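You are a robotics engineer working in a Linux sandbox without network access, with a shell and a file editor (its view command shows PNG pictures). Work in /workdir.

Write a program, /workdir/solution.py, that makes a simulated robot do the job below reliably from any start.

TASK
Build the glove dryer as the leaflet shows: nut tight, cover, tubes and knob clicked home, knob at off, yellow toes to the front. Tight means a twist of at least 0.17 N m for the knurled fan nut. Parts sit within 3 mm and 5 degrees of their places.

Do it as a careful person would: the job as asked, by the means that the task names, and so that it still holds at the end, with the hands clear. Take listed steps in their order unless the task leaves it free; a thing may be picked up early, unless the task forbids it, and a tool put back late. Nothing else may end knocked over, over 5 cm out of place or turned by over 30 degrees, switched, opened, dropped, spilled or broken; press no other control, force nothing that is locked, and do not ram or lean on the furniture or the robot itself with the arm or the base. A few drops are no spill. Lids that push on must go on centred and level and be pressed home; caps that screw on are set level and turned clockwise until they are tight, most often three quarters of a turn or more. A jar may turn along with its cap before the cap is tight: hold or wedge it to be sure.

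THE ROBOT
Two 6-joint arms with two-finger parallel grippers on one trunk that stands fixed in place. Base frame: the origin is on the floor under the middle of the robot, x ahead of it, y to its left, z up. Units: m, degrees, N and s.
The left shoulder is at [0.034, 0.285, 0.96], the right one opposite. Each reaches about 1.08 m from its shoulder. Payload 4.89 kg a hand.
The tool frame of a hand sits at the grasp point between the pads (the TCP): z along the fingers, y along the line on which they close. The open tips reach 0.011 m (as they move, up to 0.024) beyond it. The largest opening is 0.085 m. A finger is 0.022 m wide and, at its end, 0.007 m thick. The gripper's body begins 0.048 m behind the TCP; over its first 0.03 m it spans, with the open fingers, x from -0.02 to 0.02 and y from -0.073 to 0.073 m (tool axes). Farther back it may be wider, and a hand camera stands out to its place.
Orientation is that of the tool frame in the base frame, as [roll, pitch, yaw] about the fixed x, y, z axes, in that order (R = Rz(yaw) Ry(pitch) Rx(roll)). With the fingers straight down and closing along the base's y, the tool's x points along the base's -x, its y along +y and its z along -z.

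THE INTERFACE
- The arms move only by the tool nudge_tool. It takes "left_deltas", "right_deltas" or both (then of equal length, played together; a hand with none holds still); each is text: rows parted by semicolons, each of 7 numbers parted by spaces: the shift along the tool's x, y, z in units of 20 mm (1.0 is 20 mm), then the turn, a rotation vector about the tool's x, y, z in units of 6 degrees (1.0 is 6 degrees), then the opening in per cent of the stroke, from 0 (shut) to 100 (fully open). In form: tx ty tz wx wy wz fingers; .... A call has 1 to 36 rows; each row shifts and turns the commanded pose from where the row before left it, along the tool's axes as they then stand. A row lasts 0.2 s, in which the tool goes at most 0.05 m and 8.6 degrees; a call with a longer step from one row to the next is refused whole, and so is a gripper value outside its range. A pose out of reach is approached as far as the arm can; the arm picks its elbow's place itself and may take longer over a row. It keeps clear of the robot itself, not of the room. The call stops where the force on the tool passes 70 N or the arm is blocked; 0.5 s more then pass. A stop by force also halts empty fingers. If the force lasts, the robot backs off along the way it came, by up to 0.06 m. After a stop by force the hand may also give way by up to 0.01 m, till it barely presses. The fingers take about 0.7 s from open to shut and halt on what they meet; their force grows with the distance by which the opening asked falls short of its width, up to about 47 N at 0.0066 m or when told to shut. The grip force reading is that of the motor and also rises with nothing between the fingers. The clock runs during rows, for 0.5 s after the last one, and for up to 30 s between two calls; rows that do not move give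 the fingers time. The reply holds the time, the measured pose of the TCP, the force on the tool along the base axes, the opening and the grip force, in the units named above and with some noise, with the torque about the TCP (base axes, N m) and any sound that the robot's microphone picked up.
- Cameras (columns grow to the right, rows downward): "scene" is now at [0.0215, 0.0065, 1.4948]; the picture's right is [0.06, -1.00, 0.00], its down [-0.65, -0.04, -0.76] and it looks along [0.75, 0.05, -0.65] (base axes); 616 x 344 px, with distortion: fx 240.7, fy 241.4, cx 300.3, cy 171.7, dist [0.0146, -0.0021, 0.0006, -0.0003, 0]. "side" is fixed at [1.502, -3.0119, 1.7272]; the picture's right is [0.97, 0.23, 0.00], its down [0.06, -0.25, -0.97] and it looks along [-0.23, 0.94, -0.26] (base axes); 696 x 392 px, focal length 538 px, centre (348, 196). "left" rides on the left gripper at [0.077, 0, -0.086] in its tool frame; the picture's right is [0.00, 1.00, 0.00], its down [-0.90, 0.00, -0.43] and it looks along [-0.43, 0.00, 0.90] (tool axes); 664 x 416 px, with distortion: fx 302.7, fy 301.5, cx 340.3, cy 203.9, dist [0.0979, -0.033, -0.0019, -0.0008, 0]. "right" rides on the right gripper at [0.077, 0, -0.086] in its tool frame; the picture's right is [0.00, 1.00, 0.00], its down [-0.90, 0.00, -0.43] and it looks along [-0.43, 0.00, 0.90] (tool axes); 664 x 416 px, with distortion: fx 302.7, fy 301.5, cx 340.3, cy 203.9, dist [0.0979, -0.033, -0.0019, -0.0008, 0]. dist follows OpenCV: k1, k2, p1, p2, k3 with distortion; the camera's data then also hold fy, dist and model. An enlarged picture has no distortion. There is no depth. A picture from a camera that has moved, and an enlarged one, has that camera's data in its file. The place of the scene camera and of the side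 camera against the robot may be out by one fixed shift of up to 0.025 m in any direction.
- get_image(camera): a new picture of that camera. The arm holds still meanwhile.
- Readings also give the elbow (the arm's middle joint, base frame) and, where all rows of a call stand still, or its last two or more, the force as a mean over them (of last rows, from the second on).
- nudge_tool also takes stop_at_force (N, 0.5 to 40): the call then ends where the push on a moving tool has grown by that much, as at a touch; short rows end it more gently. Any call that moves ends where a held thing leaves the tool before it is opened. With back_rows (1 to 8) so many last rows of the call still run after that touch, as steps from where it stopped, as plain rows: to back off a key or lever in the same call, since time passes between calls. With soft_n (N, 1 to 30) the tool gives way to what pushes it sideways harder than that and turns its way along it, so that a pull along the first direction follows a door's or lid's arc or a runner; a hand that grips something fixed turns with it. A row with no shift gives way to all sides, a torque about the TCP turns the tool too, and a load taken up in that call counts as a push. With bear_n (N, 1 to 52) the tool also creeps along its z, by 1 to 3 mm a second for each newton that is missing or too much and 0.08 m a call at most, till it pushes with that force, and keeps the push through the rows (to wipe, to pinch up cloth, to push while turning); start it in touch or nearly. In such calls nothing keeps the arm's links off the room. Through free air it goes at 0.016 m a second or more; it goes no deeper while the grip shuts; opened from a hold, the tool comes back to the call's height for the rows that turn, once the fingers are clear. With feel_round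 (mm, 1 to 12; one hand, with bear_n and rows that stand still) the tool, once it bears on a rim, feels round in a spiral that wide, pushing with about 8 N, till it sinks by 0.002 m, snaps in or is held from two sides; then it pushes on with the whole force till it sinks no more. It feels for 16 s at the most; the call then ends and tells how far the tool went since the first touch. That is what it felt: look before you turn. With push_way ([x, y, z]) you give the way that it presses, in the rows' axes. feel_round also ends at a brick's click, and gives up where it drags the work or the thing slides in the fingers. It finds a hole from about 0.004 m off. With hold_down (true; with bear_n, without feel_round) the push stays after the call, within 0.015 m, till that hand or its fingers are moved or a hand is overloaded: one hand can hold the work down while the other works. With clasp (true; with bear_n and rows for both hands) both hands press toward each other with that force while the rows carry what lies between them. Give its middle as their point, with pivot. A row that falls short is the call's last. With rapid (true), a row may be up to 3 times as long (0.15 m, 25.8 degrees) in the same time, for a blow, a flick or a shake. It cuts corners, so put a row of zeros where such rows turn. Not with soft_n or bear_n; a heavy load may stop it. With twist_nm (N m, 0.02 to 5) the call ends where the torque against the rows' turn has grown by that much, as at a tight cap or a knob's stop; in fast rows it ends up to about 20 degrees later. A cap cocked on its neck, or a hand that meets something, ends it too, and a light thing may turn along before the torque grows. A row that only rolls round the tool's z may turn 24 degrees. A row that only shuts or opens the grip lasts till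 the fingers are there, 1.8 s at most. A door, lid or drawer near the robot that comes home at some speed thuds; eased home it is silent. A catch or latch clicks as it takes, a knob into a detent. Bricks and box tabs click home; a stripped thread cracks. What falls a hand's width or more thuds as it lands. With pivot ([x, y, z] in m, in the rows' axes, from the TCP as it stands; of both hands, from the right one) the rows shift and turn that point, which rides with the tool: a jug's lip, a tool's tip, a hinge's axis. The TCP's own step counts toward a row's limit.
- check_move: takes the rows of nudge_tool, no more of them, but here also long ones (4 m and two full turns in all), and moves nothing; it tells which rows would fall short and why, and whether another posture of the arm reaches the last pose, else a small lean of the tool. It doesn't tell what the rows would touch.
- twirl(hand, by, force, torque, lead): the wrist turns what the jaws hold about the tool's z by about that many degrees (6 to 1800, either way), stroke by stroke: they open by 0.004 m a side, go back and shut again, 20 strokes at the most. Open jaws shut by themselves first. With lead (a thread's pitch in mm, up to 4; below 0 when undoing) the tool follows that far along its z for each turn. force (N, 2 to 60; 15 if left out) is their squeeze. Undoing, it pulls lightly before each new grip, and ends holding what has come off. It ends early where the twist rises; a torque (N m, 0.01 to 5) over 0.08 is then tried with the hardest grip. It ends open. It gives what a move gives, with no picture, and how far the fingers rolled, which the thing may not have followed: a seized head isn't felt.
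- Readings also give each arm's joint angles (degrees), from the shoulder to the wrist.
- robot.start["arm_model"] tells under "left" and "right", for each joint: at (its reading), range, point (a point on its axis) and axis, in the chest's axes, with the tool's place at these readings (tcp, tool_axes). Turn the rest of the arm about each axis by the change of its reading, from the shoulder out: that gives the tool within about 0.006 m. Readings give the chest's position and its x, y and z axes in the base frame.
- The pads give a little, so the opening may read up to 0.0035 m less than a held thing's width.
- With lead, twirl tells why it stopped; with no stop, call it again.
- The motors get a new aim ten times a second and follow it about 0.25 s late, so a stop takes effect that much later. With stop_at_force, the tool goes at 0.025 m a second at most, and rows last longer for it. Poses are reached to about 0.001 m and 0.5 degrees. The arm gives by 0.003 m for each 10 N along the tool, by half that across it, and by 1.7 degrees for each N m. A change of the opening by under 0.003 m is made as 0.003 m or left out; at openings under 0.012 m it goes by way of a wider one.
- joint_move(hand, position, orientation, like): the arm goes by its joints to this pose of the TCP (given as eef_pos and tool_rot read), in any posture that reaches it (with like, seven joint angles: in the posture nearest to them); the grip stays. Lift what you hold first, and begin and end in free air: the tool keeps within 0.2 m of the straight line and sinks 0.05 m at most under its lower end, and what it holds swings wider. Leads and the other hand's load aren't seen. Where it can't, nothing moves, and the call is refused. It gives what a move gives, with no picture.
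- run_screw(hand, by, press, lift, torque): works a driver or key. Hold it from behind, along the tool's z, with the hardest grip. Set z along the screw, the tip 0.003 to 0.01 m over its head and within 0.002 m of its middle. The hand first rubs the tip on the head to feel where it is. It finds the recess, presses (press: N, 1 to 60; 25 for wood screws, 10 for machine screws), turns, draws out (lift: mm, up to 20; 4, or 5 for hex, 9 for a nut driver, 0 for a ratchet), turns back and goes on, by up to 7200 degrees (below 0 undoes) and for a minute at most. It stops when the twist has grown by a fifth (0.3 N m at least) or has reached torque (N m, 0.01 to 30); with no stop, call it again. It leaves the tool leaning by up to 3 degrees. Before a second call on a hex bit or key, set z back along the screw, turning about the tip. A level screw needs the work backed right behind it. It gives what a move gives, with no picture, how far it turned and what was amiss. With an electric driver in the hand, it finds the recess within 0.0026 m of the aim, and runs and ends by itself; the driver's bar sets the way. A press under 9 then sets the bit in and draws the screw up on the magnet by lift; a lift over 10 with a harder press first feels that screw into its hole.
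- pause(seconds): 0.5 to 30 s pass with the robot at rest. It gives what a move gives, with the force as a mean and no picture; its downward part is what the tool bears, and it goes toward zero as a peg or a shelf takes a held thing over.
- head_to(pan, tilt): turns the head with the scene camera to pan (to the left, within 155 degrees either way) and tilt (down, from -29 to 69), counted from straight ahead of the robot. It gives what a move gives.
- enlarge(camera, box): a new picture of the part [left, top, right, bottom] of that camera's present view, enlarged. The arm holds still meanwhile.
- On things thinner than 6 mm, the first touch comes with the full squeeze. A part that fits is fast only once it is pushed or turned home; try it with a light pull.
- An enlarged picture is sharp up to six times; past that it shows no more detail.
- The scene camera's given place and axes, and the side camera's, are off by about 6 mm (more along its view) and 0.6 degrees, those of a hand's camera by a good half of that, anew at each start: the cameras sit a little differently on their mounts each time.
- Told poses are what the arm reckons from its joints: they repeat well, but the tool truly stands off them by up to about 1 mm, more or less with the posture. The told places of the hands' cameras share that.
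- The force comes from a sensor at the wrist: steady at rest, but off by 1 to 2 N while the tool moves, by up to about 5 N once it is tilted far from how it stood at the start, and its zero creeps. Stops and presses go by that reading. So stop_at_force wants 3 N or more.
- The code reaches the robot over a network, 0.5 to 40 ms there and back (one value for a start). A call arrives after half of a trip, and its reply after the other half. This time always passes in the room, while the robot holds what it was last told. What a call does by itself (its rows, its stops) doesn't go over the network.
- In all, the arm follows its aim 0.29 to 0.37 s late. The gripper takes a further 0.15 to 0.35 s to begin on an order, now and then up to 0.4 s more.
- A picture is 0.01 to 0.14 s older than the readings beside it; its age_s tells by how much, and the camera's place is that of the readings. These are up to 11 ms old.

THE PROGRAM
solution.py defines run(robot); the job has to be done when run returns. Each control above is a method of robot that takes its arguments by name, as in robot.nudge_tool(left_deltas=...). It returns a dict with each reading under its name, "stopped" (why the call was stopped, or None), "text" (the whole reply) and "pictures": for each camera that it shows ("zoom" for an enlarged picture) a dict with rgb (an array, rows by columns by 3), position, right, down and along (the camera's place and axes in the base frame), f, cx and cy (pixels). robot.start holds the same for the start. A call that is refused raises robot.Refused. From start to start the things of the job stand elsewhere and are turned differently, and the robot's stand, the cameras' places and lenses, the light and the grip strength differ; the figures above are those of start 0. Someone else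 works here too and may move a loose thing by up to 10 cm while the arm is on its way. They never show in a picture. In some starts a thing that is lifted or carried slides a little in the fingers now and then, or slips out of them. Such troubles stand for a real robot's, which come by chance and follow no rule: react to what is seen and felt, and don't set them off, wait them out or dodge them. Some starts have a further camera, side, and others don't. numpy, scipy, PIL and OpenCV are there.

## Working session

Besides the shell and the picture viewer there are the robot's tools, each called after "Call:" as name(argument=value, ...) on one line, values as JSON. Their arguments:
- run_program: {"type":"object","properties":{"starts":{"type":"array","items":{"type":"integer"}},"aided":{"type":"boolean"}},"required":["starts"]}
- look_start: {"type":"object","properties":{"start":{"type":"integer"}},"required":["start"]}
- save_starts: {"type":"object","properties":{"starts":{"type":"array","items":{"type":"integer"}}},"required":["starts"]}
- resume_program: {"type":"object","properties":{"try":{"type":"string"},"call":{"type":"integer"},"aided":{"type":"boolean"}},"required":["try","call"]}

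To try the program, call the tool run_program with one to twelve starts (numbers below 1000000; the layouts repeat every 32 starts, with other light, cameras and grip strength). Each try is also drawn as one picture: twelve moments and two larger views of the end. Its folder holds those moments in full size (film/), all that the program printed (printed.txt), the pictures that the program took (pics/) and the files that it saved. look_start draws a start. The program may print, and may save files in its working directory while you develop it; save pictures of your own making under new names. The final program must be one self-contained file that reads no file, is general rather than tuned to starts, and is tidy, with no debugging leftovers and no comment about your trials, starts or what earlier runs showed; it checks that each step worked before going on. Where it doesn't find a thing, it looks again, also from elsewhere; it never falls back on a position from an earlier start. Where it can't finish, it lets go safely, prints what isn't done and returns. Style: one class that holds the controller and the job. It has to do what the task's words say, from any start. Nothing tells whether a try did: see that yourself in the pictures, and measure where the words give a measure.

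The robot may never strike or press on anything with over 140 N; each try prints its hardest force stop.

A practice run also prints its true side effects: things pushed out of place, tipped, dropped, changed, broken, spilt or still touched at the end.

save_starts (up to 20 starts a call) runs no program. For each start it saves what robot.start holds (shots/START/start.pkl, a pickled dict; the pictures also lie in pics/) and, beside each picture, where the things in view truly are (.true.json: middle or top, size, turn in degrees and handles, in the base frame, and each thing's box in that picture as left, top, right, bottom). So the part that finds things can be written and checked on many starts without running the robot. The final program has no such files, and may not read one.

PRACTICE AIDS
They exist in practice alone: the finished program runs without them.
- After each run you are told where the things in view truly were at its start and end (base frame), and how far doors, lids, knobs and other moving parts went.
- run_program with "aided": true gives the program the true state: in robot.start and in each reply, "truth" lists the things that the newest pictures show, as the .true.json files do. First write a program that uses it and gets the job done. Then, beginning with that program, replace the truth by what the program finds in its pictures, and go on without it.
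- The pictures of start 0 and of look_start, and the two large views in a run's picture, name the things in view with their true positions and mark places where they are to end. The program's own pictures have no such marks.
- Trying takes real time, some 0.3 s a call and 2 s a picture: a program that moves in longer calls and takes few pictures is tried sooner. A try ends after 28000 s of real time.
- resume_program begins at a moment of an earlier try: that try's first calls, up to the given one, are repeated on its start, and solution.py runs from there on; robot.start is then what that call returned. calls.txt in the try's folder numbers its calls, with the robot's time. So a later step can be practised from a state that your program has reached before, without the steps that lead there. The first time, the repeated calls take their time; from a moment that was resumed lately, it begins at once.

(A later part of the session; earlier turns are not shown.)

```bash
cd /workdir && cat src/d_find.py
```

```text
# --------------------------------------------------------------------------------------
# Finding parts in pictures
# --------------------------------------------------------------------------------------

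TABLE_GUESS = 0.74
CELL, LAYER = 4 * MM, 8 * MM
GRID_CORNER, GRID_SIZE = np.array([0.3, -0.7]), (250, 350)


def ramp(values, zero, one):
    return np.clip((values - zero) / (one - zero), 0, 1)


def colour_maps(rgb):
    """How well each pixel suits each paint (0 to 255), judged against the wood of the table."""
    hue, _, value = cv2.split(cv2.cvtColor(rgb.astype(np.float32), cv2.COLOR_RGB2HSV))
    depth = (value - rgb.min(-1)) / (value + 25)
    woody = (np.abs(hue - 38) < 14) & (depth > 0.17) & (depth < 0.6) & (value > 130)
    wood = [np.median(channel[woody]) for channel in (hue, depth, value)] if woody.mean() > 0.08 else [38, 0.35, 200]

    def hues(middle, half):
        return ramp(np.abs(wrap(hue - middle)), half + 3, half - 3)

    vivid = ramp(depth - wood[1], 0.1, 0.25)
    green = hues(130, 55) * ramp(depth, 0.05, 0.11)
    blue = hues(212, 23) * ramp(depth, 0.15, 0.3)
    plain = ramp(depth / wood[1], 0.8, 0.45) * (1 - green)
    maps = dict(green=green, blue=blue, plain=plain,
                purple=hues(292, 42) * ramp(depth, 0.1, 0.2),
                orange=hues(wood[0] - 19, 18) * vivid,
                yellow=np.maximum(hues(wood[0] + 15, 20) * vivid, hues(wood[0] + 22, 12) * ramp(depth, 0.12, 0.25)),
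                red=hues(0, 16) * ramp(depth, 0.1, 0.3),
                dark=ramp(value / wood[2], 0.6, 0.4) * ramp(depth, 0.5, 0.3) * (1 - green),
                wood=hues(wood[0], 14) * (1 - plain) * (1 - vivid) * ramp(value / wood[2], 0.3, 0.5))
    return {paint: (255 * suits).astype(np.uint8) for paint, suits in maps.items()}


def make_view(picture, hand, tool, opening):
    """A hand camera's picture, prepared for fitting. Its pose is the told one until it is calibrated."""
    told = shift(*picture["position"])
    told[:3, :3] = Rotation.from_matrix(np.stack([picture[axis] for axis in ("right", "down", "along")], -1)).as_matrix()
    rgb = np.ascontiguousarray(picture["rgb"])
    pyramid = {1: cv2.GaussianBlur(rgb, (0, 0), 0.6), 2: cv2.pyrDown(rgb)}
    for step in (4, 8):
        pyramid[step] = cv2.pyrDown(pyramid[step // 2])
    return Record(hand=hand, tool=tool, told=told, pose=told, pyramid=pyramid, colours=colour_maps(pyramid[2]),
                  focal=picture["f"], centre=np.array([picture["cx"], picture["cy"]]) - 0.5,
                  size=np.array(rgb.shape[1::-1]), fingers=apply(inverse(told) @ tool, finger_screens(opening)))


def screens_in(view, things):
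    """The triangles that the fingers and these things (mesh, pose) turn toward a camera."""
    posed = [(mesh, inverse(view.pose) @ pose) for mesh, pose in things]
    return np.concatenate([view.fingers] + [apply(pose, mesh.triangles[facing(mesh, pose)]) for mesh, pose in posed])


def paint_match(mesh, pose, sightings):
    """How well the colours in the pictures suit the mesh's paints, each paint counting alike."""
    suits = {}
    for sighting in sightings:
        view, place = sighting.view, inverse(sighting.view.pose) @ pose
        front = facing(mesh, place)
        walls = np.concatenate([apply(place, mesh.triangles[front]), sighting.screens])
        for paint in set(mesh.paints[front]) & set(view.colours):
            points = apply(place, surface_points(mesh, np.flatnonzero(front & (mesh.paints == paint)), 40)[0])
            pixels = project(view, points)
            pixels = pixels[in_sight(view, pixels) & ~covered(points, walls)]
            if len(pixels):
                suits.setdefault(paint, []).extend(sample(view.colours[paint], pixels / 2) / 255)
    return np.mean([np.mean(values) for values in suits.values()]) if suits else 0.0


def locate(mesh, pose, views, spread, steps, hiding=(), axes=np.eye(4), count=160):
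    """Refine a mesh's pose. spread is its doubt along and about the axes (mm, degrees)."""
    frame = axes.copy()
    frame[:3, 3] = apply(pose, [mesh.centre])[0]
    local = inverse(frame) @ pose

    def sighting(view):
        seen_from = inverse(view.pose) @ frame
        return Record(mesh=mesh, view=view, screens=screens_in(view, hiding),
                      place=lambda values: seen_from @ twist(values) @ local)

    sightings = [sighting(view) for view in views]
    result = fit(sightings, np.maximum(spread, 0.01) * [MM, MM, MM, 1, 1, 1], steps, count)
    result.pose = frame @ twist(result.values) @ local
    result.match = paint_match(mesh, result.pose, sightings)
    result.score = result.support * (0.3 + 0.7 * result.match)
    return result


def turn_to_mark(pose, views):
    """The knob's pose turned so that its red mark lies where the pictures show it."""
    poses = pose @ turn("z", np.arange(0, 360, 6))
    mark = np.array([(0, along, 16) for along in (5, 7, 9, 11)]) * MM
    redness = sum(sample(view.colours["red"], project(view, apply(inverse(view.pose) @ poses, mark)) / 2).sum(1)
                  for view in views)
    return poses[np.argmax(redness + np.roll(redness, 1) + np.roll(redness, -1))]


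def best_views(views, mesh, pose, count):
    """The views that show most of a mesh, and show it largest."""
    def worth(view):
        points = apply(inverse(view.pose) @ pose, mesh.corners[::7])
        share = in_sight(view, project(view, points)).mean()
        return (share > 0.3) * share ** 2 * view.focal / norm(points).mean()

    return [view for view in sorted(views, key=worth, reverse=True)[:count] if worth(view) > 0]


def seen_from_above(view, paint, height):
    """A colour map laid on the grid at that height, and which cells the picture covers."""
    grid = inverse(view.pose) @ shift(*GRID_CORNER, height)
    lens = np.array([[view.focal, 0, view.centre[0]], [0, view.focal, view.centre[1]], [0, 0, 2]])
    warp = lens @ np.stack([grid[:3, 0] * CELL, grid[:3, 1] * CELL, grid[:3, 3]], -1)
    both = cv2.merge([view.colours[paint], np.full_like(view.colours[paint], 255)])
    laid = cv2.warpPerspective(both, warp, GRID_SIZE, flags=cv2.INTER_LINEAR | cv2.WARP_INVERSE_MAP)
    xs, ys = (np.arange(size, dtype=np.float32) for size in GRID_SIZE)
    ahead = (warp[2, 0] * xs + warp[2, 2]) + (warp[2, 1] * ys)[:, None] > 0
    return laid[..., 0] * ahead / np.float32(255), laid[..., 1] * ahead / np.float32(255)


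def colour_layer(views, paint, height):
    """For each cell at that height, the share of the views that show this paint there."""
    suits, seen = np.zeros((2, *GRID_SIZE[::-1]), np.float32)
    for view in views:
        more_suits, more_seen = seen_from_above(view, paint, height)
        suits += more_suits
        seen += more_seen
    return suits / (seen + 0.4)


def likely_poses(part_kind, rest, layer_at, table, count):
    """Poses on the table at which the part's surface has its colour and the air round it has not."""
    mesh = part_kind.mesh
    corners = apply(rest.pose, mesh.corners)
    span = int((norm(corners[:, :2]).max() + 10 * MM) / CELL)
    heights = np.arange(LAYER / 2, corners[:, 2].max() + 10 * MM, LAYER)
    z, y, x = np.meshgrid(heights, *[np.arange(-span, span + 1) * CELL] * 2, indexing="ij")
    shown = (mesh.paints == part_kind.colour) & (mesh.normals @ rest.pose[2, :3] > -0.3)
    points, normals = surface_points(mesh, np.flatnonzero(shown), 3000)
    yaws = np.arange(0, rest.period or 1, 15)
    scores = []
    for yaw in yaws:
        pose = turn("z", yaw) @ rest.pose
        cells = np.floor(apply(pose, points - 2 * MM * normals) / [CELL, CELL, LAYER] + [span + 0.5, span + 0.5, 0])
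        weights = np.zeros(x.shape, np.float32)
        np.add.at(weights, tuple(np.maximum(cells.T[::-1], 0).astype(int)), 1 / len(points))
        around = np.abs(distance_to(lumps_at(pose, part_kind.lumps), np.stack([x, y, z], -1)) - 7 * MM) < 4 * MM
        weights -= around / around.sum()
        scores.append(sum(cv2.filter2D(layer_at(part_kind.colour, level), -1, kernel)
                          for level, kernel in enumerate(weights)))
    best, best_yaw = np.max(scores, 0), yaws[np.argmax(scores, 0)]
    rows, columns = np.nonzero((best >= cv2.dilate(best, np.ones((9, 9)))) & (best > max(0.06, 0.35 * best.max())))
    return [shift(*GRID_CORNER + CELL * np.array([columns[k], rows[k]]), table)
            @ turn("z", best_yaw[rows[k], columns[k]]) @ rest.pose
            for k in np.argsort(-best[rows, columns])[:count]]


def layer_cache(views, table):
    return functools.lru_cache(40)(lambda paint, level: colour_layer(views, paint, table + (level + 0.5) * LAYER))


def find_base(views, dryer):
    """The base, with what is built onto it so far, in the views of a survey; None if it is not seen."""
    rest = Record(pose=np.eye(4), period=180)
    fits = [locate(dryer, pose @ turn("z", yaw), best_views(views, BASE.mesh, pose, 10),
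                   [10, 10, 3, 0, 0, 5], (8, 8, 4, 4, 2, 2), count=300)
            for pose in likely_poses(BASE, rest, layer_cache(views, TABLE_GUESS), TABLE_GUESS, 1) for yaw in (0, 180)]
    best = max(fits, key=lambda result: result.support, default=None)
    return best if best and best.support > 0.25 else None


def calibrate(views, base):
    """The base's pose, and how each hand's camera sits on its mount, from many views of the base."""
    def base_at(values):
        return base @ twist(np.r_[values[:3], 0, 0, values[3]])

    def mount_at(values, hand):
        return twist(values[4 + 6 * HANDS.index(hand):][:6])

    sightings = [Record(mesh=BASE.mesh, view=view, screens=view.fingers,
                        place=lambda values, view=view: inverse(view.told @ mount_at(values, view.hand)) @ base_at(values))
                 for view in views]
    result = fit(sightings, [5 * MM] * 3 + [2] + ([3 * MM] * 3 + [0.4] * 3) * 2, (8, 4, 2, 2, 1, 1), 400)
    return base_at(result.values), {hand: mount_at(result.values, hand) for hand in HANDS}


def cell_values(grid, points):
    """What a map of the table holds under these points."""
    columns, rows = np.moveaxis(np.rint((points[..., :2] - GRID_CORNER) / CELL).astype(int), -1, 0)
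    return grid[np.clip(rows, 0, GRID_SIZE[1] - 1), np.clip(columns, 0, GRID_SIZE[0] - 1)]


def fence(points, margin):
    """Evenly spaced points on a line that runs round these flat points at that distance."""
    ways = turn("z", np.arange(0, 361, 15))[:, :2, 0]
    posts = points[np.argmax(points @ ways.T, 0)] + margin * ways
    along = np.r_[0, np.cumsum(norm(np.diff(posts, axis=0)))]
    return np.stack([np.interp(np.linspace(0, along[-1], 60), along, posts[:, k]) for k in (0, 1)], -1)


def stands_out(part_kind, pose, views):
    """The share of what lies just outside a part's outline that has another colour than the part."""
    alike = [1.0]
    for view in views:
        pixels = fence(project(view, apply(inverse(view.pose) @ pose, part_kind.mesh.corners)), 5)
        alike.extend(sample(view.colours[part_kind.colour], pixels / 2)[in_sight(view, pixels)] / 255)
    return 1 - np.mean(alike)


def find_parts(views, wanted, dryer, base):
    """The loose parts on the table; wanted lists a kind once for each part of that kind."""
    layer_at, wood = layer_cache(views, base[2, 3]), colour_layer(views, "wood", base[2, 3])
    candidates = []
    for part_kind in {entry.name: entry for entry in wanted}.values():
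        for rest in part_kind.rests:
            for pose in likely_poses(part_kind, rest, layer_at, base[2, 3], 30):
                middle = apply(pose, [part_kind.mesh.centre])
                ground = cell_values(wood, fence(apply(pose, part_kind.mesh.corners)[:, :2], 12 * MM))
                alone = ramp(np.mean(ground > 0.2), 0.25, 0.65)
                if alone > 0.4 and distance_to(lumps_at(base, BASE.lumps), middle)[0] > 5 * MM:
                    candidates.append(examine(part_kind, pose, views, [(dryer, base)]))
                    candidates[-1].score *= alone
    found, missing = [], [entry.name for entry in wanted]
    for part in sorted(candidates, key=lambda part: -part.score * (1.15 if part.kind is LONG_TUBE else 1)):
        if part.score > 0.25 and part.kind.name in missing and not any(overlap(part, other) for other in found):
            found.append(part)
            missing.remove(part.kind.name)
    return found


def examine(part_kind, pose, views, hiding):
    """A part fitted to the views of a survey, near a pose at which it may rest."""
    mesh, views = part_kind.mesh, best_views(views, part_kind.mesh, pose, 6)
    starts = [pose]
    if part_kind is BOOT and lean(pose) < 10:
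        starts = pose @ turn("z", np.arange(0, 360, 30))
    elif part_kind.mesh.centre[2] > 35 * MM and lean(pose) > 45 and stands_out(part_kind, pose, views) > 0.5:
        starts = pose @ shift(0, 0, np.arange(-24, 25, 12) * MM)
    result = max((locate(mesh, start, views, [4, 4, 1, 0, 0, 8], (2, 2), hiding, count=80) for start in starts),
                 key=lambda result: result.score * stands_out(part_kind, result.pose, views))
    if result.match > 0.2:
        pose = turn_to_mark(result.pose, views) if part_kind is KNOB else result.pose
        result = locate(mesh, pose, views, [3, 3, 1, 0, 0, 6], (1, 1), hiding, count=80)
    certainty = min(1.0, result.seen / 60) * ramp(stands_out(part_kind, result.pose, views), 0.2, 0.9)
    return Record(kind=part_kind, pose=result.pose, score=result.score * certainty)


def find_in_hand(part_kind, pose, view):
    """A held part, which may have slid down or swung round between the pads."""
    axes = np.eye(4)
    across = unit(np.cross(view.tool[:3, 1], pose[:3, 2]))
    axes[:3, :3] = np.stack([across, np.cross(pose[:3, 2], across), pose[:3, 2]], -1)
    spread = [2, 0.8, 3, 0.6, 3, 3 if part_kind.period else 0]

    def best_of(starts):
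        fits = [locate(part_kind.mesh, start, [view], spread, (2, 2, 1, 1), axes=axes, count=200) for start in starts]
        return max(fits, key=lambda result: result.score)

    slid = pose @ shift(0, 0, -np.arange(0, min(0.036, 1.6 * part_kind.mesh.centre[2]), 0.007))
    best = best_of(slid)
    if best.score < 0.4:
        swings = view.tool @ turn("y", [-30, -20, -10, 10, 20, 30]) @ inverse(view.tool)
        best = max(best, best_of((swings[:, None] @ slid[::2]).reshape(-1, 4, 4)), key=lambda result: result.score)
    return best


def find_at_place(place, base, views, hiding, lifts=(0,)):
    """A part at its place on the base or so far above it, with how far it is off (m, degrees)."""
    mesh, pose = place.kind.mesh, base @ place.pose
    spread = [1.5, 1.5, 2, 2, 2, 5 if place.kind.period else 0]
    best = max((locate(mesh, pose @ shift(0, 0, lift), views, spread, (2, 2, 1, 1), hiding, count=200) for lift in lifts),
               key=lambda result: result.score)
    best.off = norm(np.subtract(*apply(np.stack([best.pose, pose]), [mesh.centre]))[0])
    best.turned = norm(untwist(inverse(pose) @ best.pose)[3:])
    return best


def overlap(first, second):
    def reaches_into(part, other):
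        core = (part.kind.mesh.corners + part.kind.mesh.centre) / 2
        return distance_to(lumps_at(other.pose, other.kind.lumps), apply(part.pose, core)).min() < 0

    return reaches_into(first, second) or reaches_into(second, first)


def grid_points(height):
    rows, columns = np.indices(GRID_SIZE[::-1])
    return np.stack([*(GRID_CORNER + CELL * np.stack([columns, rows], -1)).transpose(2, 0, 1), 0 * rows + height], -1)


def distance_map(region):
    """The distance from each cell to a region of cells; below zero inside it."""
    inside, outside = (cv2.distanceTransform(cells.astype(np.uint8), cv2.DIST_L2, 5) for cells in (region, ~region))
    return np.clip((outside - inside) * CELL, -1, 1)


def largest_patch(cells):
    count, labels, facts, _ = cv2.connectedComponentsWithStats(cells.astype(np.uint8))
    return labels == 1 + np.argmax(facts[1:, cv2.CC_STAT_AREA]) if count > 1 else cells


def wide_patches(cells, width):
    return cv2.morphologyEx(cells.astype(np.uint8), cv2.MORPH_OPEN, np.ones((width, width))) > 0


def map_table(views, height, known):
    """Distances to the table's edge, to low things that are not among the known lumps, and to the leaflet."""
    wood, above = colour_layer(views, "wood", height), colour_layer(views, "wood", height + 0.04)
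    gaps = distance_to(known, grid_points(height + 0.008))
    surely_table = largest_patch(wide_patches(cv2.blur(wood, (3, 3)) > 0.7, 5)) | (gaps < -0.004)
    top, strange = np.zeros(wood.shape, np.uint8), gaps > 0.02
    cv2.fillConvexPoly(top, cv2.convexHull(np.argwhere(surely_table)[:, ::-1]), 1)
    hidden = wide_patches(strange & (cv2.blur(wood, (5, 5)) < 0.3), 11)
    leaflet = hidden & (distance_map(largest_patch(wide_patches(hidden & (top > 0), 7))) < 0.15)
    return Record(height=height, edge=distance_map(top == 0), leaflet=distance_map(leaflet),
                  clutter=distance_map(wide_patches(strange & (top > 0) & (above < 0.25), 2)))
```

```bash
cd /workdir && cat src/e_plan.py; cat dev/vis.py dev/t_find.py dev/t_plan.py dev/t_job.py; cat dev/mk.sh
```

```text
# --------------------------------------------------------------------------------------
# Planning grips and routes. A scene has the map of the table and the lumps that stand on it.
# --------------------------------------------------------------------------------------

CLUTTER_HEIGHT, LEAFLET_HEIGHT, LEAFLET_LEAN = 0.065, 0.31, 0.2
ARM_RADIUS, MOVE_COST = 0.058, 2.5


def room_at(scene, points, radii=0.0):
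    """The room between balls and the things on the table. Unknown clutter never quite rules a place out."""
    height = points[..., 2] - scene.table.height
    leaflet = np.maximum(cell_values(scene.table.leaflet, points) + LEAFLET_LEAN * height, height - LEAFLET_HEIGHT)
    clutter = np.maximum(cell_values(scene.table.clutter, points), height - CLUTTER_HEIGHT)
    return np.minimum(np.minimum(distance_to(scene.lumps, points), leaflet) - radii, np.maximum(clutter - radii, 3 * MM))


def clearances(scene, tools, chains, balls):
    """For each tool pose the room left round the finger ends, and round the rest of the hand and arm."""
    forearm = [share * chains[:, 0] + (1 - share) * chains[:, 1] for share in (0.2, 0.4, 0.7)]
    centres = np.concatenate([apply(tools, balls[..., :3]), chains, np.stack(forearm, 1)], 1)
    radii = np.concatenate([np.broadcast_to(balls[..., 3], (len(tools), balls.shape[-2])),
                            np.full((len(tools), 7), ARM_RADIUS)], 1)
    over_table = centres[..., 2] - radii - scene.table.height
    # The finger ends may come closer to what is under them than to what is beside them.
    centres[:, :FINGER_BALLS, 2] += 5 * MM
    room = room_at(scene, centres, radii)
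    fingers = np.where(over_table[:, :FINGER_BALLS] > 0.5 * MM, room[:, :FINGER_BALLS], 0)
    return fingers.min(1), np.minimum(room, over_table)[:, FINGER_BALLS:].min(1)


def shortfall(values, enough, scale):
    return (np.maximum(enough - values, 0) / scale) ** 2


def standoff(part_kind, grip):
    """How far the hand has to draw back for its finger tips to be well clear of the part."""
    nearest = apply(inverse(grip.pose), part_kind.mesh.corners)[:, 2].min()
    return max(0.06, finger_reach(grip.width) - nearest + 0.025)


def grip_costs(scene, hand, part_kind, holds, poses, lift, as_it_is=False):
    """For each pose of a part and each grip: how awkward it is, and the like pose that suits it best."""
    alike = poses[:, None] @ part_kind.spins[:1 if as_it_is else None]
    tools = alike[:, :, None] @ np.stack([grip.pose for grip in holds])
    costs = np.full(tools.shape[:3], np.inf)
    level = np.nonzero(tools[..., 2, 2] < -0.45)
    tools, which = tools[level], level[2]
    joints, usable, _ = solve_arm(hand, shift(0, 0, lift) @ tools)
    backs = np.array([standoff(part_kind, grip) for grip in holds])[which]
    usable &= solve_arm(hand, tools)[1] & solve_arm(hand, tools @ shift(0, 0, -backs))[1]
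    if usable.any():
        tools, which, joints, backs = tools[usable], which[usable], joints[usable], backs[usable]
        balls = np.stack([hand_balls(grip.width + PLAY) for grip in holds])[which]
        stations = [tools, shift(0, 0, lift) @ tools, tools @ shift(0, 0, -backs / 2), tools @ shift(0, 0, -backs)]
        fingers, body = np.min([clearances(scene, at, solve_arm(hand, at)[2], balls) for at in stations], 0)
        cost = (((180 - lean(tools)) / 35) ** 2 + shortfall(joints[:, 2], 28, 12)
                + shortfall(-np.abs(joints[:, 5]), -150, 25) + shortfall(-np.abs(joints[:, 4] - 90), -45, 15)
                + shortfall(fingers, 7 * MM, 2.5 * MM) + shortfall(body, 18 * MM, 7 * MM) + 0.001 * np.abs(joints[:, 5]))
        costs[tuple(index[usable] for index in level)] = np.where((fingers > 1.5 * MM) & (body > 2 * MM), cost, np.inf)
    return costs.min(1), alike[np.arange(len(poses))[:, None], costs.argmin(1)]


def options(scene, part_kind, poses, lift=0.015):
    """grip_costs for all of a kind's grips, with the left hand and then with the right one."""
    both = [grip_costs(scene, hand, part_kind, part_kind.grips, poses, lift) for hand in HANDS]
    costs, alike = (np.concatenate(halves, 1) for halves in zip(*both))
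    return costs + [grip.penalty for grip in part_kind.grips * 2], alike


def site_options(scene, place, base):
    costs, alike = options(scene, place.kind, (base @ place.pose)[None], place.travel + 6 * MM)
    if place.kind is NUT:
        costs[:, [lean(grip.pose) < 179 for grip in NUT.grips * 2]] = np.inf
    return costs, alike


def resting_places(scene, part_kind, count=6):
    """Upright poses on free spots of the table that both arms reach as well as may be."""
    points = grid_points(scene.table.height + 0.01)[::4, ::4].reshape(-1, 3)
    room = np.minimum(room_at(scene, points), cell_values(scene.table.edge, points) - 0.01)
    room -= norm(part_kind.mesh.corners[:, :2]).max()
    farther = np.maximum(*(norm((points - ARM_ROOT * [1, side, 1])[:, :2]) for side in (-1, 1)))
    worth = np.where(room > 0.015, 3 * np.minimum(room, 0.06) - np.maximum(farther, 0.78), -np.inf)
    spots = []
    while len(spots) < count and np.isfinite(worth.max()):
        spots.append(shift(*points[np.argmax(worth), :2], scene.table.height))
        worth[norm(points - spots[-1][:3, 3]) < 0.07] = -np.inf
    yaws = np.arange(0, part_kind.period or 1, 90 if part_kind is KNOB else 30)
    return (np.reshape(spots, (-1, 1, 4, 4)) @ turn("z", yaws)).reshape(-1, 4, 4)


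def plan_move(scene, part, place, base, by_way_of_table=False):
    """The first move on the easiest way to bring a part to its place: straight there, or to a new grip."""
    part_kind = part.kind
    states = [options(scene, part_kind, part.pose[None]), site_options(scene, place, base)]
    direct = (states[0][0] + states[1][0]).min()
    if by_way_of_table or direct > states[0][0].min() + states[1][0].min() + MOVE_COST:
        states.append(options(scene, part_kind, resting_places(scene, part_kind)))
    costs, alike = map(np.concatenate, zip(*states))
    links = np.array([(row + costs).min(1) for row in costs]) + MOVE_COST
    links[:, 0] = np.inf
    if by_way_of_table:
        links[0, 1] = np.inf
    to_go = np.where(np.arange(len(costs)) == 1, 0, np.inf)
    for _ in range(2):
        to_go = np.minimum(to_go, (links + to_go).min(1))
    target = np.argmin(links[0] + to_go)
    choice = np.argmin(costs[0] + costs[target])
    hand, grip = divmod(choice, len(part_kind.grips))
    return Record(cost=links[0, target] + to_go[target], part=part, hand=HANDS[hand], grip=part_kind.grips[grip],
                  start=alike[0, choice], end=alike[target, choice], place=place if target == 1 else None)


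def raised(hand, pose, height, pull=0.0):
    """The pose lifted to that height and drawn toward the shoulder, by more if the reach calls for it."""
    inward = unit((as_right_arm(hand, shift(*ARM_ROOT))[:3, 3] - pose[:3, 3])[:2])
    pulls = pull + np.arange(0, 0.3, 0.004)
    poses = shift(pulls * inward[0], pulls * inward[1], max(height - pose[2, 3], 0)) @ pose
    return poses[np.argmax(solve_arm(hand, poses)[0][:, 2] > 12)]


def plan_route(scene, hand, start, goal, opening, cargo):
    """Poses to pass from start to goal, and the least room on the way. cargo: points of a held part."""
    balls = hand_balls(opening)

    def room_along(tools):
        _, usable, chains = solve_arm(hand, tools)
        room = np.minimum(*clearances(scene, tools, chains, balls))
        if len(cargo):
            points = apply(tools, cargo)
            room = np.minimum(room, np.minimum(room_at(scene, points), points[..., 2] - scene.table.height).min(1))
        usable[[0, -1]] = True
        return np.where(usable, room, -1.0)

    routes = [[start, goal]] + [
        [start, raised(hand, start, scene.table.height + height, pull), raised(hand, goal, scene.table.height + height, pull), goal]
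        for height in (0.12, 0.17, 0.22, 0.28, 0.34, 0.42) for pull in (0.0, 0.07, 0.2)]
    best = None
    for route in routes:
        legs = [(first, second) for first, second in zip(route, route[1:]) if not np.allclose(first, second)]
        tools = np.concatenate([start[None]] + [
            blend(hand, *leg, np.linspace(0, 1, 2 + int(leg_length(hand, *leg) / 0.015))[1:]) for leg in legs])
        room = room_along(tools)
        gone = np.r_[0, np.cumsum(norm(np.diff(tools[:, :3, 3], axis=0)))]
        wanted = np.minimum(0.03, np.minimum(room[0] + 0.25 * gone, room[-1] + 0.25 * (gone[-1] - gone)))
        cost = gone[-1] + 0.05 * len(legs) + 0.1 * shortfall(room, wanted, 5 * MM).max() + 5 * (room.min() < 0)
        if best is None or cost < best.cost:
            best = Record(cost=cost, vias=route[1:-1], room=(room - np.minimum(wanted, 0)).min())
        if np.all(room >= np.maximum(wanted - 1 * MM, 0)):
            break
    return best


def leg_length(hand, start, end):
    """How far the hand's outer parts travel between two poses."""
    turns = np.abs(np.subtract(*solve_arm(hand, np.stack([start, end]))[0][:, 3:])).sum()
    return norm(end[:3, 3] - start[:3, 3]) + 0.08 * np.radians(turns)


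def outer_points(part_kind, pose):
    """A few points that span a part, for keeping it clear while it is carried."""
    ways = turn("z", np.arange(0, 360, 45))[:, :3, 0]
    points = []
    for place, (half_x, half_y, half_z, rounding) in lumps_at(pose, part_kind.lumps):
        round_about = np.sign(ways.round(3)) * [half_x - rounding, half_y - rounding, 0] + rounding * ways
        points += [apply(place, round_about + [0, 0, z]) for z in np.linspace(-half_z, half_z, 2 + int(half_z / 0.025))]
    return np.concatenate(points)
import pickle,json,sys,time,glob
import os
os.environ['OMP_NUM_THREADS']='1'; os.environ['OPENBLAS_NUM_THREADS']='1'
for _f in sorted(glob.glob('/workdir/src/[a-f]_*.py')): exec(compile(open(_f).read(),_f,'exec'))
np.set_printoptions(suppress=True,linewidth=170,precision=4)
def mkview(p):
    v=make_view(p,p['hand'],p['tool'],p['width']); v.tag=p.get('tag'); v.width=p['width']; v.truth=p.get('truth'); v.rgb=v.pyramid[1]
    if 'pose' in p: v.pose=p['pose']
    return v
def loadviews(d): return [mkview(p) for p in pickle.load(open(f'/workdir/runs/{d}/views.pkl','rb'))]
def overlay(view,items,scale=1,count=900,crop=None,flip=True,hiding=()):
    im=cv2.resize(np.ascontiguousarray(view.rgb[...,::-1]),None,fx=scale,fy=scale,interpolation=cv2.INTER_CUBIC)
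    allp=[]
    for mesh,pose in items:
        T=inverse(view.pose)@pose
        if apply(T,mesh.corners)[:,2].max()<0.02: continue
        p,n=outline(mesh,T,view,count,screens_in(view,hiding))
        px=(project(view,apply(T,p))+0.5)*scale-0.5; allp.append(px)
        for u,v in np.rint(px).astype(int): im[v,u]=(255,0,255)
    if crop:
        c=np.vstack(allp[:1]) if allp and len(allp[0]) else np.array([view.size*scale/2]); c=(c.min(0)+c.max(0))/2; im=cv2.getRectSubPix(im,crop,(float(int(c[0]))+.5,float(int(c[1]))+.5))
    return np.ascontiguousarray(im[::-1,::-1]) if flip else im
def label(im,t): cv2.putText(im,t,(2,13),0,.45,(255,255,255),3); cv2.putText(im,t,(2,13),0,.45,(0,0,0),1); return im
def sheet(ims,cols,out='/tmp/a.png'):
    h=max(i.shape[0] for i in ims); w=max(i.shape[1] for i in ims)
    W=np.zeros((h*((len(ims)+cols-1)//cols),w*cols,3),np.uint8)
    for k,i in enumerate(ims): W[k//cols*h:k//cols*h+i.shape[0],k%cols*w:k%cols*w+i.shape[1]]=i
    cv2.imwrite(out,W)
def truth(s):
    th={}
    for f in glob.glob(f'/workdir/shots/{s%32}/pics/*.true.json'):
        for t in json.load(open(f))['things']: th[(t['name'],tuple(t['centre']))]=t
    return list(th.values())
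NAMES={'glove dryer base':BASE,'fan':FAN,'knurled fan nut':NUT,'air filter':FILTER,'fan cover':COVER,'timer knob':KNOB,'scent cartridge':CARTRIDGE,'seal collar':COLLAR,'short air tube':SHORT_TUBE,'long air tube':LONG_TUBE,'glove nozzle':GLOVE,'boot nozzle':BOOT}
WANTED=[s.kind for st in leaflet_steps() for s in st]
exec(open('/workdir/dev/vis.py').read())
S=[int(a) for a in sys.argv[1:]] or (128,129,130,132,133,135,142,146,147,157)
_ex=examine; C=[]
def examine(*a):
    r=_ex(*a); C.append(r); return r
for s in S:
    V=loadviews(glob.glob('/workdir/runs/0*_start%d'%s)[0].split('/')[-1]); SV=[v for v in V if v.tag=='survey']; t=time.process_time(); C.clear()
    B=find_base(SV,BASE.mesh).pose; t1=time.process_time()
    B,M=calibrate([v for v in V if v.tag=='base']+best_views(SV,BASE.mesh,B,8),B); t2=time.process_time()
    for v in V: v.pose=v.told@M[v.hand]
    P=find_parts(SV,WANTED,BASE.mesh,B); t3=time.process_time()
    pickle.dump((B,M,[(p.kind.name,p.pose) for p in P]),open('/workdir/dev/scene%d.pkl'%s,'wb'))
    tr=truth(s); b=[t for t in tr if 'base' in t['name']][0]
    print(s,'base',((B[:3,3]-[*b['centre'][:2],.74])*1e3).round(1),wrap(heading(B[:3,0])-b['yaw']).round(1),'n',len(P),'cands',len(C),'t %.1f %.1f %.1f'%(t1-t,t2-t1,t3-t2))
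    o=[]
    for p in P:
        c=apply(p.pose,[p.kind.mesh.centre])[0]; m=[t for t in tr if NAMES[t['name']] is p.kind]
        e=min(m,key=lambda t:norm(c-t['centre'])) if m else None
        d=norm((c-e['centre'])[:2])*1e3 if e else 999
        o.append('%s %.2f%s'%(p.kind.name[:5],p.score,'' if d<3 else ' ?' if 'tube' in p.kind.name and d>30 else ' !%.0f'%d)+(' y%.0f'%wrap(heading(p.pose[:3,0])-e['yaw'],p.kind.period) if p.kind.period and abs(wrap(heading(p.pose[:3,0])-e['yaw'],p.kind.period))>3 else ''))
    print('   ',', '.join([x for x in o if '!' in x or ' y' in x]+o[-3:]))
    print('    rest:',', '.join('%s %.2f (%.2f %.2f)'%(p.kind.name[:5],p.score,*p.pose[:2,3]) for p in sorted([c for c in C if not any(overlap(c,p) for p in P)],key=lambda p:-p.score)[:4]))
    print('    tubes:',', '.join('%s %.2f%s'%(p.kind.name[:5],p.score,''.join('/%.2f'%c.score for c in sorted([c for c in C if c is not p and 'tube' in c.kind.name and overlap(c,p) and c.kind is not p.kind],key=lambda c:-c.score)[:1])) for p in P if 'tube' in p.kind.name))
exec(open('/workdir/dev/vis.py').read())
K={k.name:k for k in WANTED}
def load(s):
    f='/workdir/dev/table%d.pkl'%s
    B,M,P=pickle.load(open('/workdir/dev/scene%d.pkl'%s,'rb')); P=[Record(kind=K[n],pose=p) for n,p in P]
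    if not os.path.exists(f):
        V=[v for v in loadviews('012_start%d'%s) if v.tag=='survey']
        for v in V: v.pose=v.told@M[v.hand]
        pickle.dump(map_table(V,B[2,3],lumps_at(B,BASE.lumps)+[l for p in P for l in lumps_at(p.pose,p.kind.lumps)]),open(f,'wb'))
    return B,P,pickle.load(open(f,'rb'))
if __name__=='__main__':
  ims=[]
  for s in (128,129,130,132,133,135,142,146,147,157):
    B,P,T=load(s)
    im=np.stack([T.edge>0,T.clutter>0,T.leaflet>0],-1)*np.array([90,80,80]); im[distance_to([l for p in P for l in lumps_at(p.pose,p.kind.lumps)]+lumps_at(B,BASE.lumps),grid_points(.75))<0]=255
    sc=Record(table=T,lumps=[l for p in P for l in lumps_at(p.pose,p.kind.lumps)]+lumps_at(B,BASE.lumps))
    for p in resting_places(sc,COLLAR): c=np.rint((p[:2,3]-GRID_CORNER)/CELL).astype(int); im[c[1]-1:c[1]+2,c[0]-1:c[0]+2]=(0,0,255)
    ims.append(im.transpose(1,0,2)[::-1,::-1].astype('u1'))
  sheet(ims,5)
exec(open('/workdir/dev/t_plan.py').read().rsplit("if __name__",1)[0])
def dry(s,B,P,T,routes=True):
    j=GloveDryer.__new__(GloveDryer); j.steps=leaflet_steps(); j.places=[p for st in j.steps for p in st]; j.base=B; j.parts=P; j.table=T; j.load=None
    aim={h:as_right_arm(h,PARKED) for h in HANDS}; out=[]; t=time.process_time(); n=0
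    for step in j.steps:
        for _ in range(16):
            if all(p.filled for p in step): break
            try: m=j.next_move(step)
            except Setback as e:
                out.append('\n  FAIL %s %s\n'%(e,[p.pose[:2,3].round(2) for p in j.parts if p.kind is j.most_hemmed_in([q for q in step if not q.filled]).kind])); pl=j.most_hemmed_in([q for q in step if not q.filled]); pl.filled=True
                c=[p for p in j.parts if p.kind is pl.kind]
                if c: j.parts=[p for p in j.parts if p is not c[0]]
                continue
            a,b=m.start@m.grip.pose,m.end@m.grip.pose; k=m.part.kind; back=shift(0,0,-standoff(k,m.grip)); n+=1; rr=''
            sc=j.scene(m.part); ca=grip_costs(sc,m.hand,k,[m.grip],m.start[None],.015,True)[0].min(); cb=grip_costs(sc,m.hand,k,[m.grip],m.end[None],m.place.travel+.006 if m.place else .015,True)[0].min()
            if routes:
                r1=plan_route(j.scene(),m.hand,aim[m.hand],a@back,m.grip.width+PLAY,[]); cg=outer_points(k,inverse(m.grip.pose)); tr=m.place.travel if m.place else .003
                hv=raised(m.hand,b,b[2,3]+tr+.035); r2=plan_route(sc,m.hand,raised(m.hand,a,a[2,3]+.014),hv,m.grip.width,cg); r3=plan_route(sc,m.hand,hv,shift(0,0,tr+.005)@b,m.grip.width,cg)
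                rr=''.join(' R%d:%.0f/%.1f'%(i,r.room*1e3,r.cost) for i,r in enumerate((r1,r2,r3)) if r.room<.002 or r.cost>1.8)
                aim={h:as_right_arm(h,PARKED) for h in HANDS}; aim[m.hand]=b@back
            out.append('%s%s %s%.0f:%.0f>%.0f:%.0f%s'%(k.name[-3:] if k is NUT else k.name[:4],'' if m.place else '~',m.hand[0].upper(),180-lean(a),ca,180-lean(b),cb,rr))
            j.parts=[p for p in j.parts if p is not m.part]
            if m.place: m.place.filled=True
            else: j.parts.append(Record(kind=k,pose=m.end))
    print(s,'moves',n,'t %.0f'%(time.process_time()-t),', '.join(out),flush=True)
if __name__=='__main__':
    for s in [int(a) for a in sys.argv[1:]]: dry(s,*load(s))
#!/bin/bash
cd /workdir; cat src/a_geom.py dev/lib1.py dev/$1.py > solution.py
```

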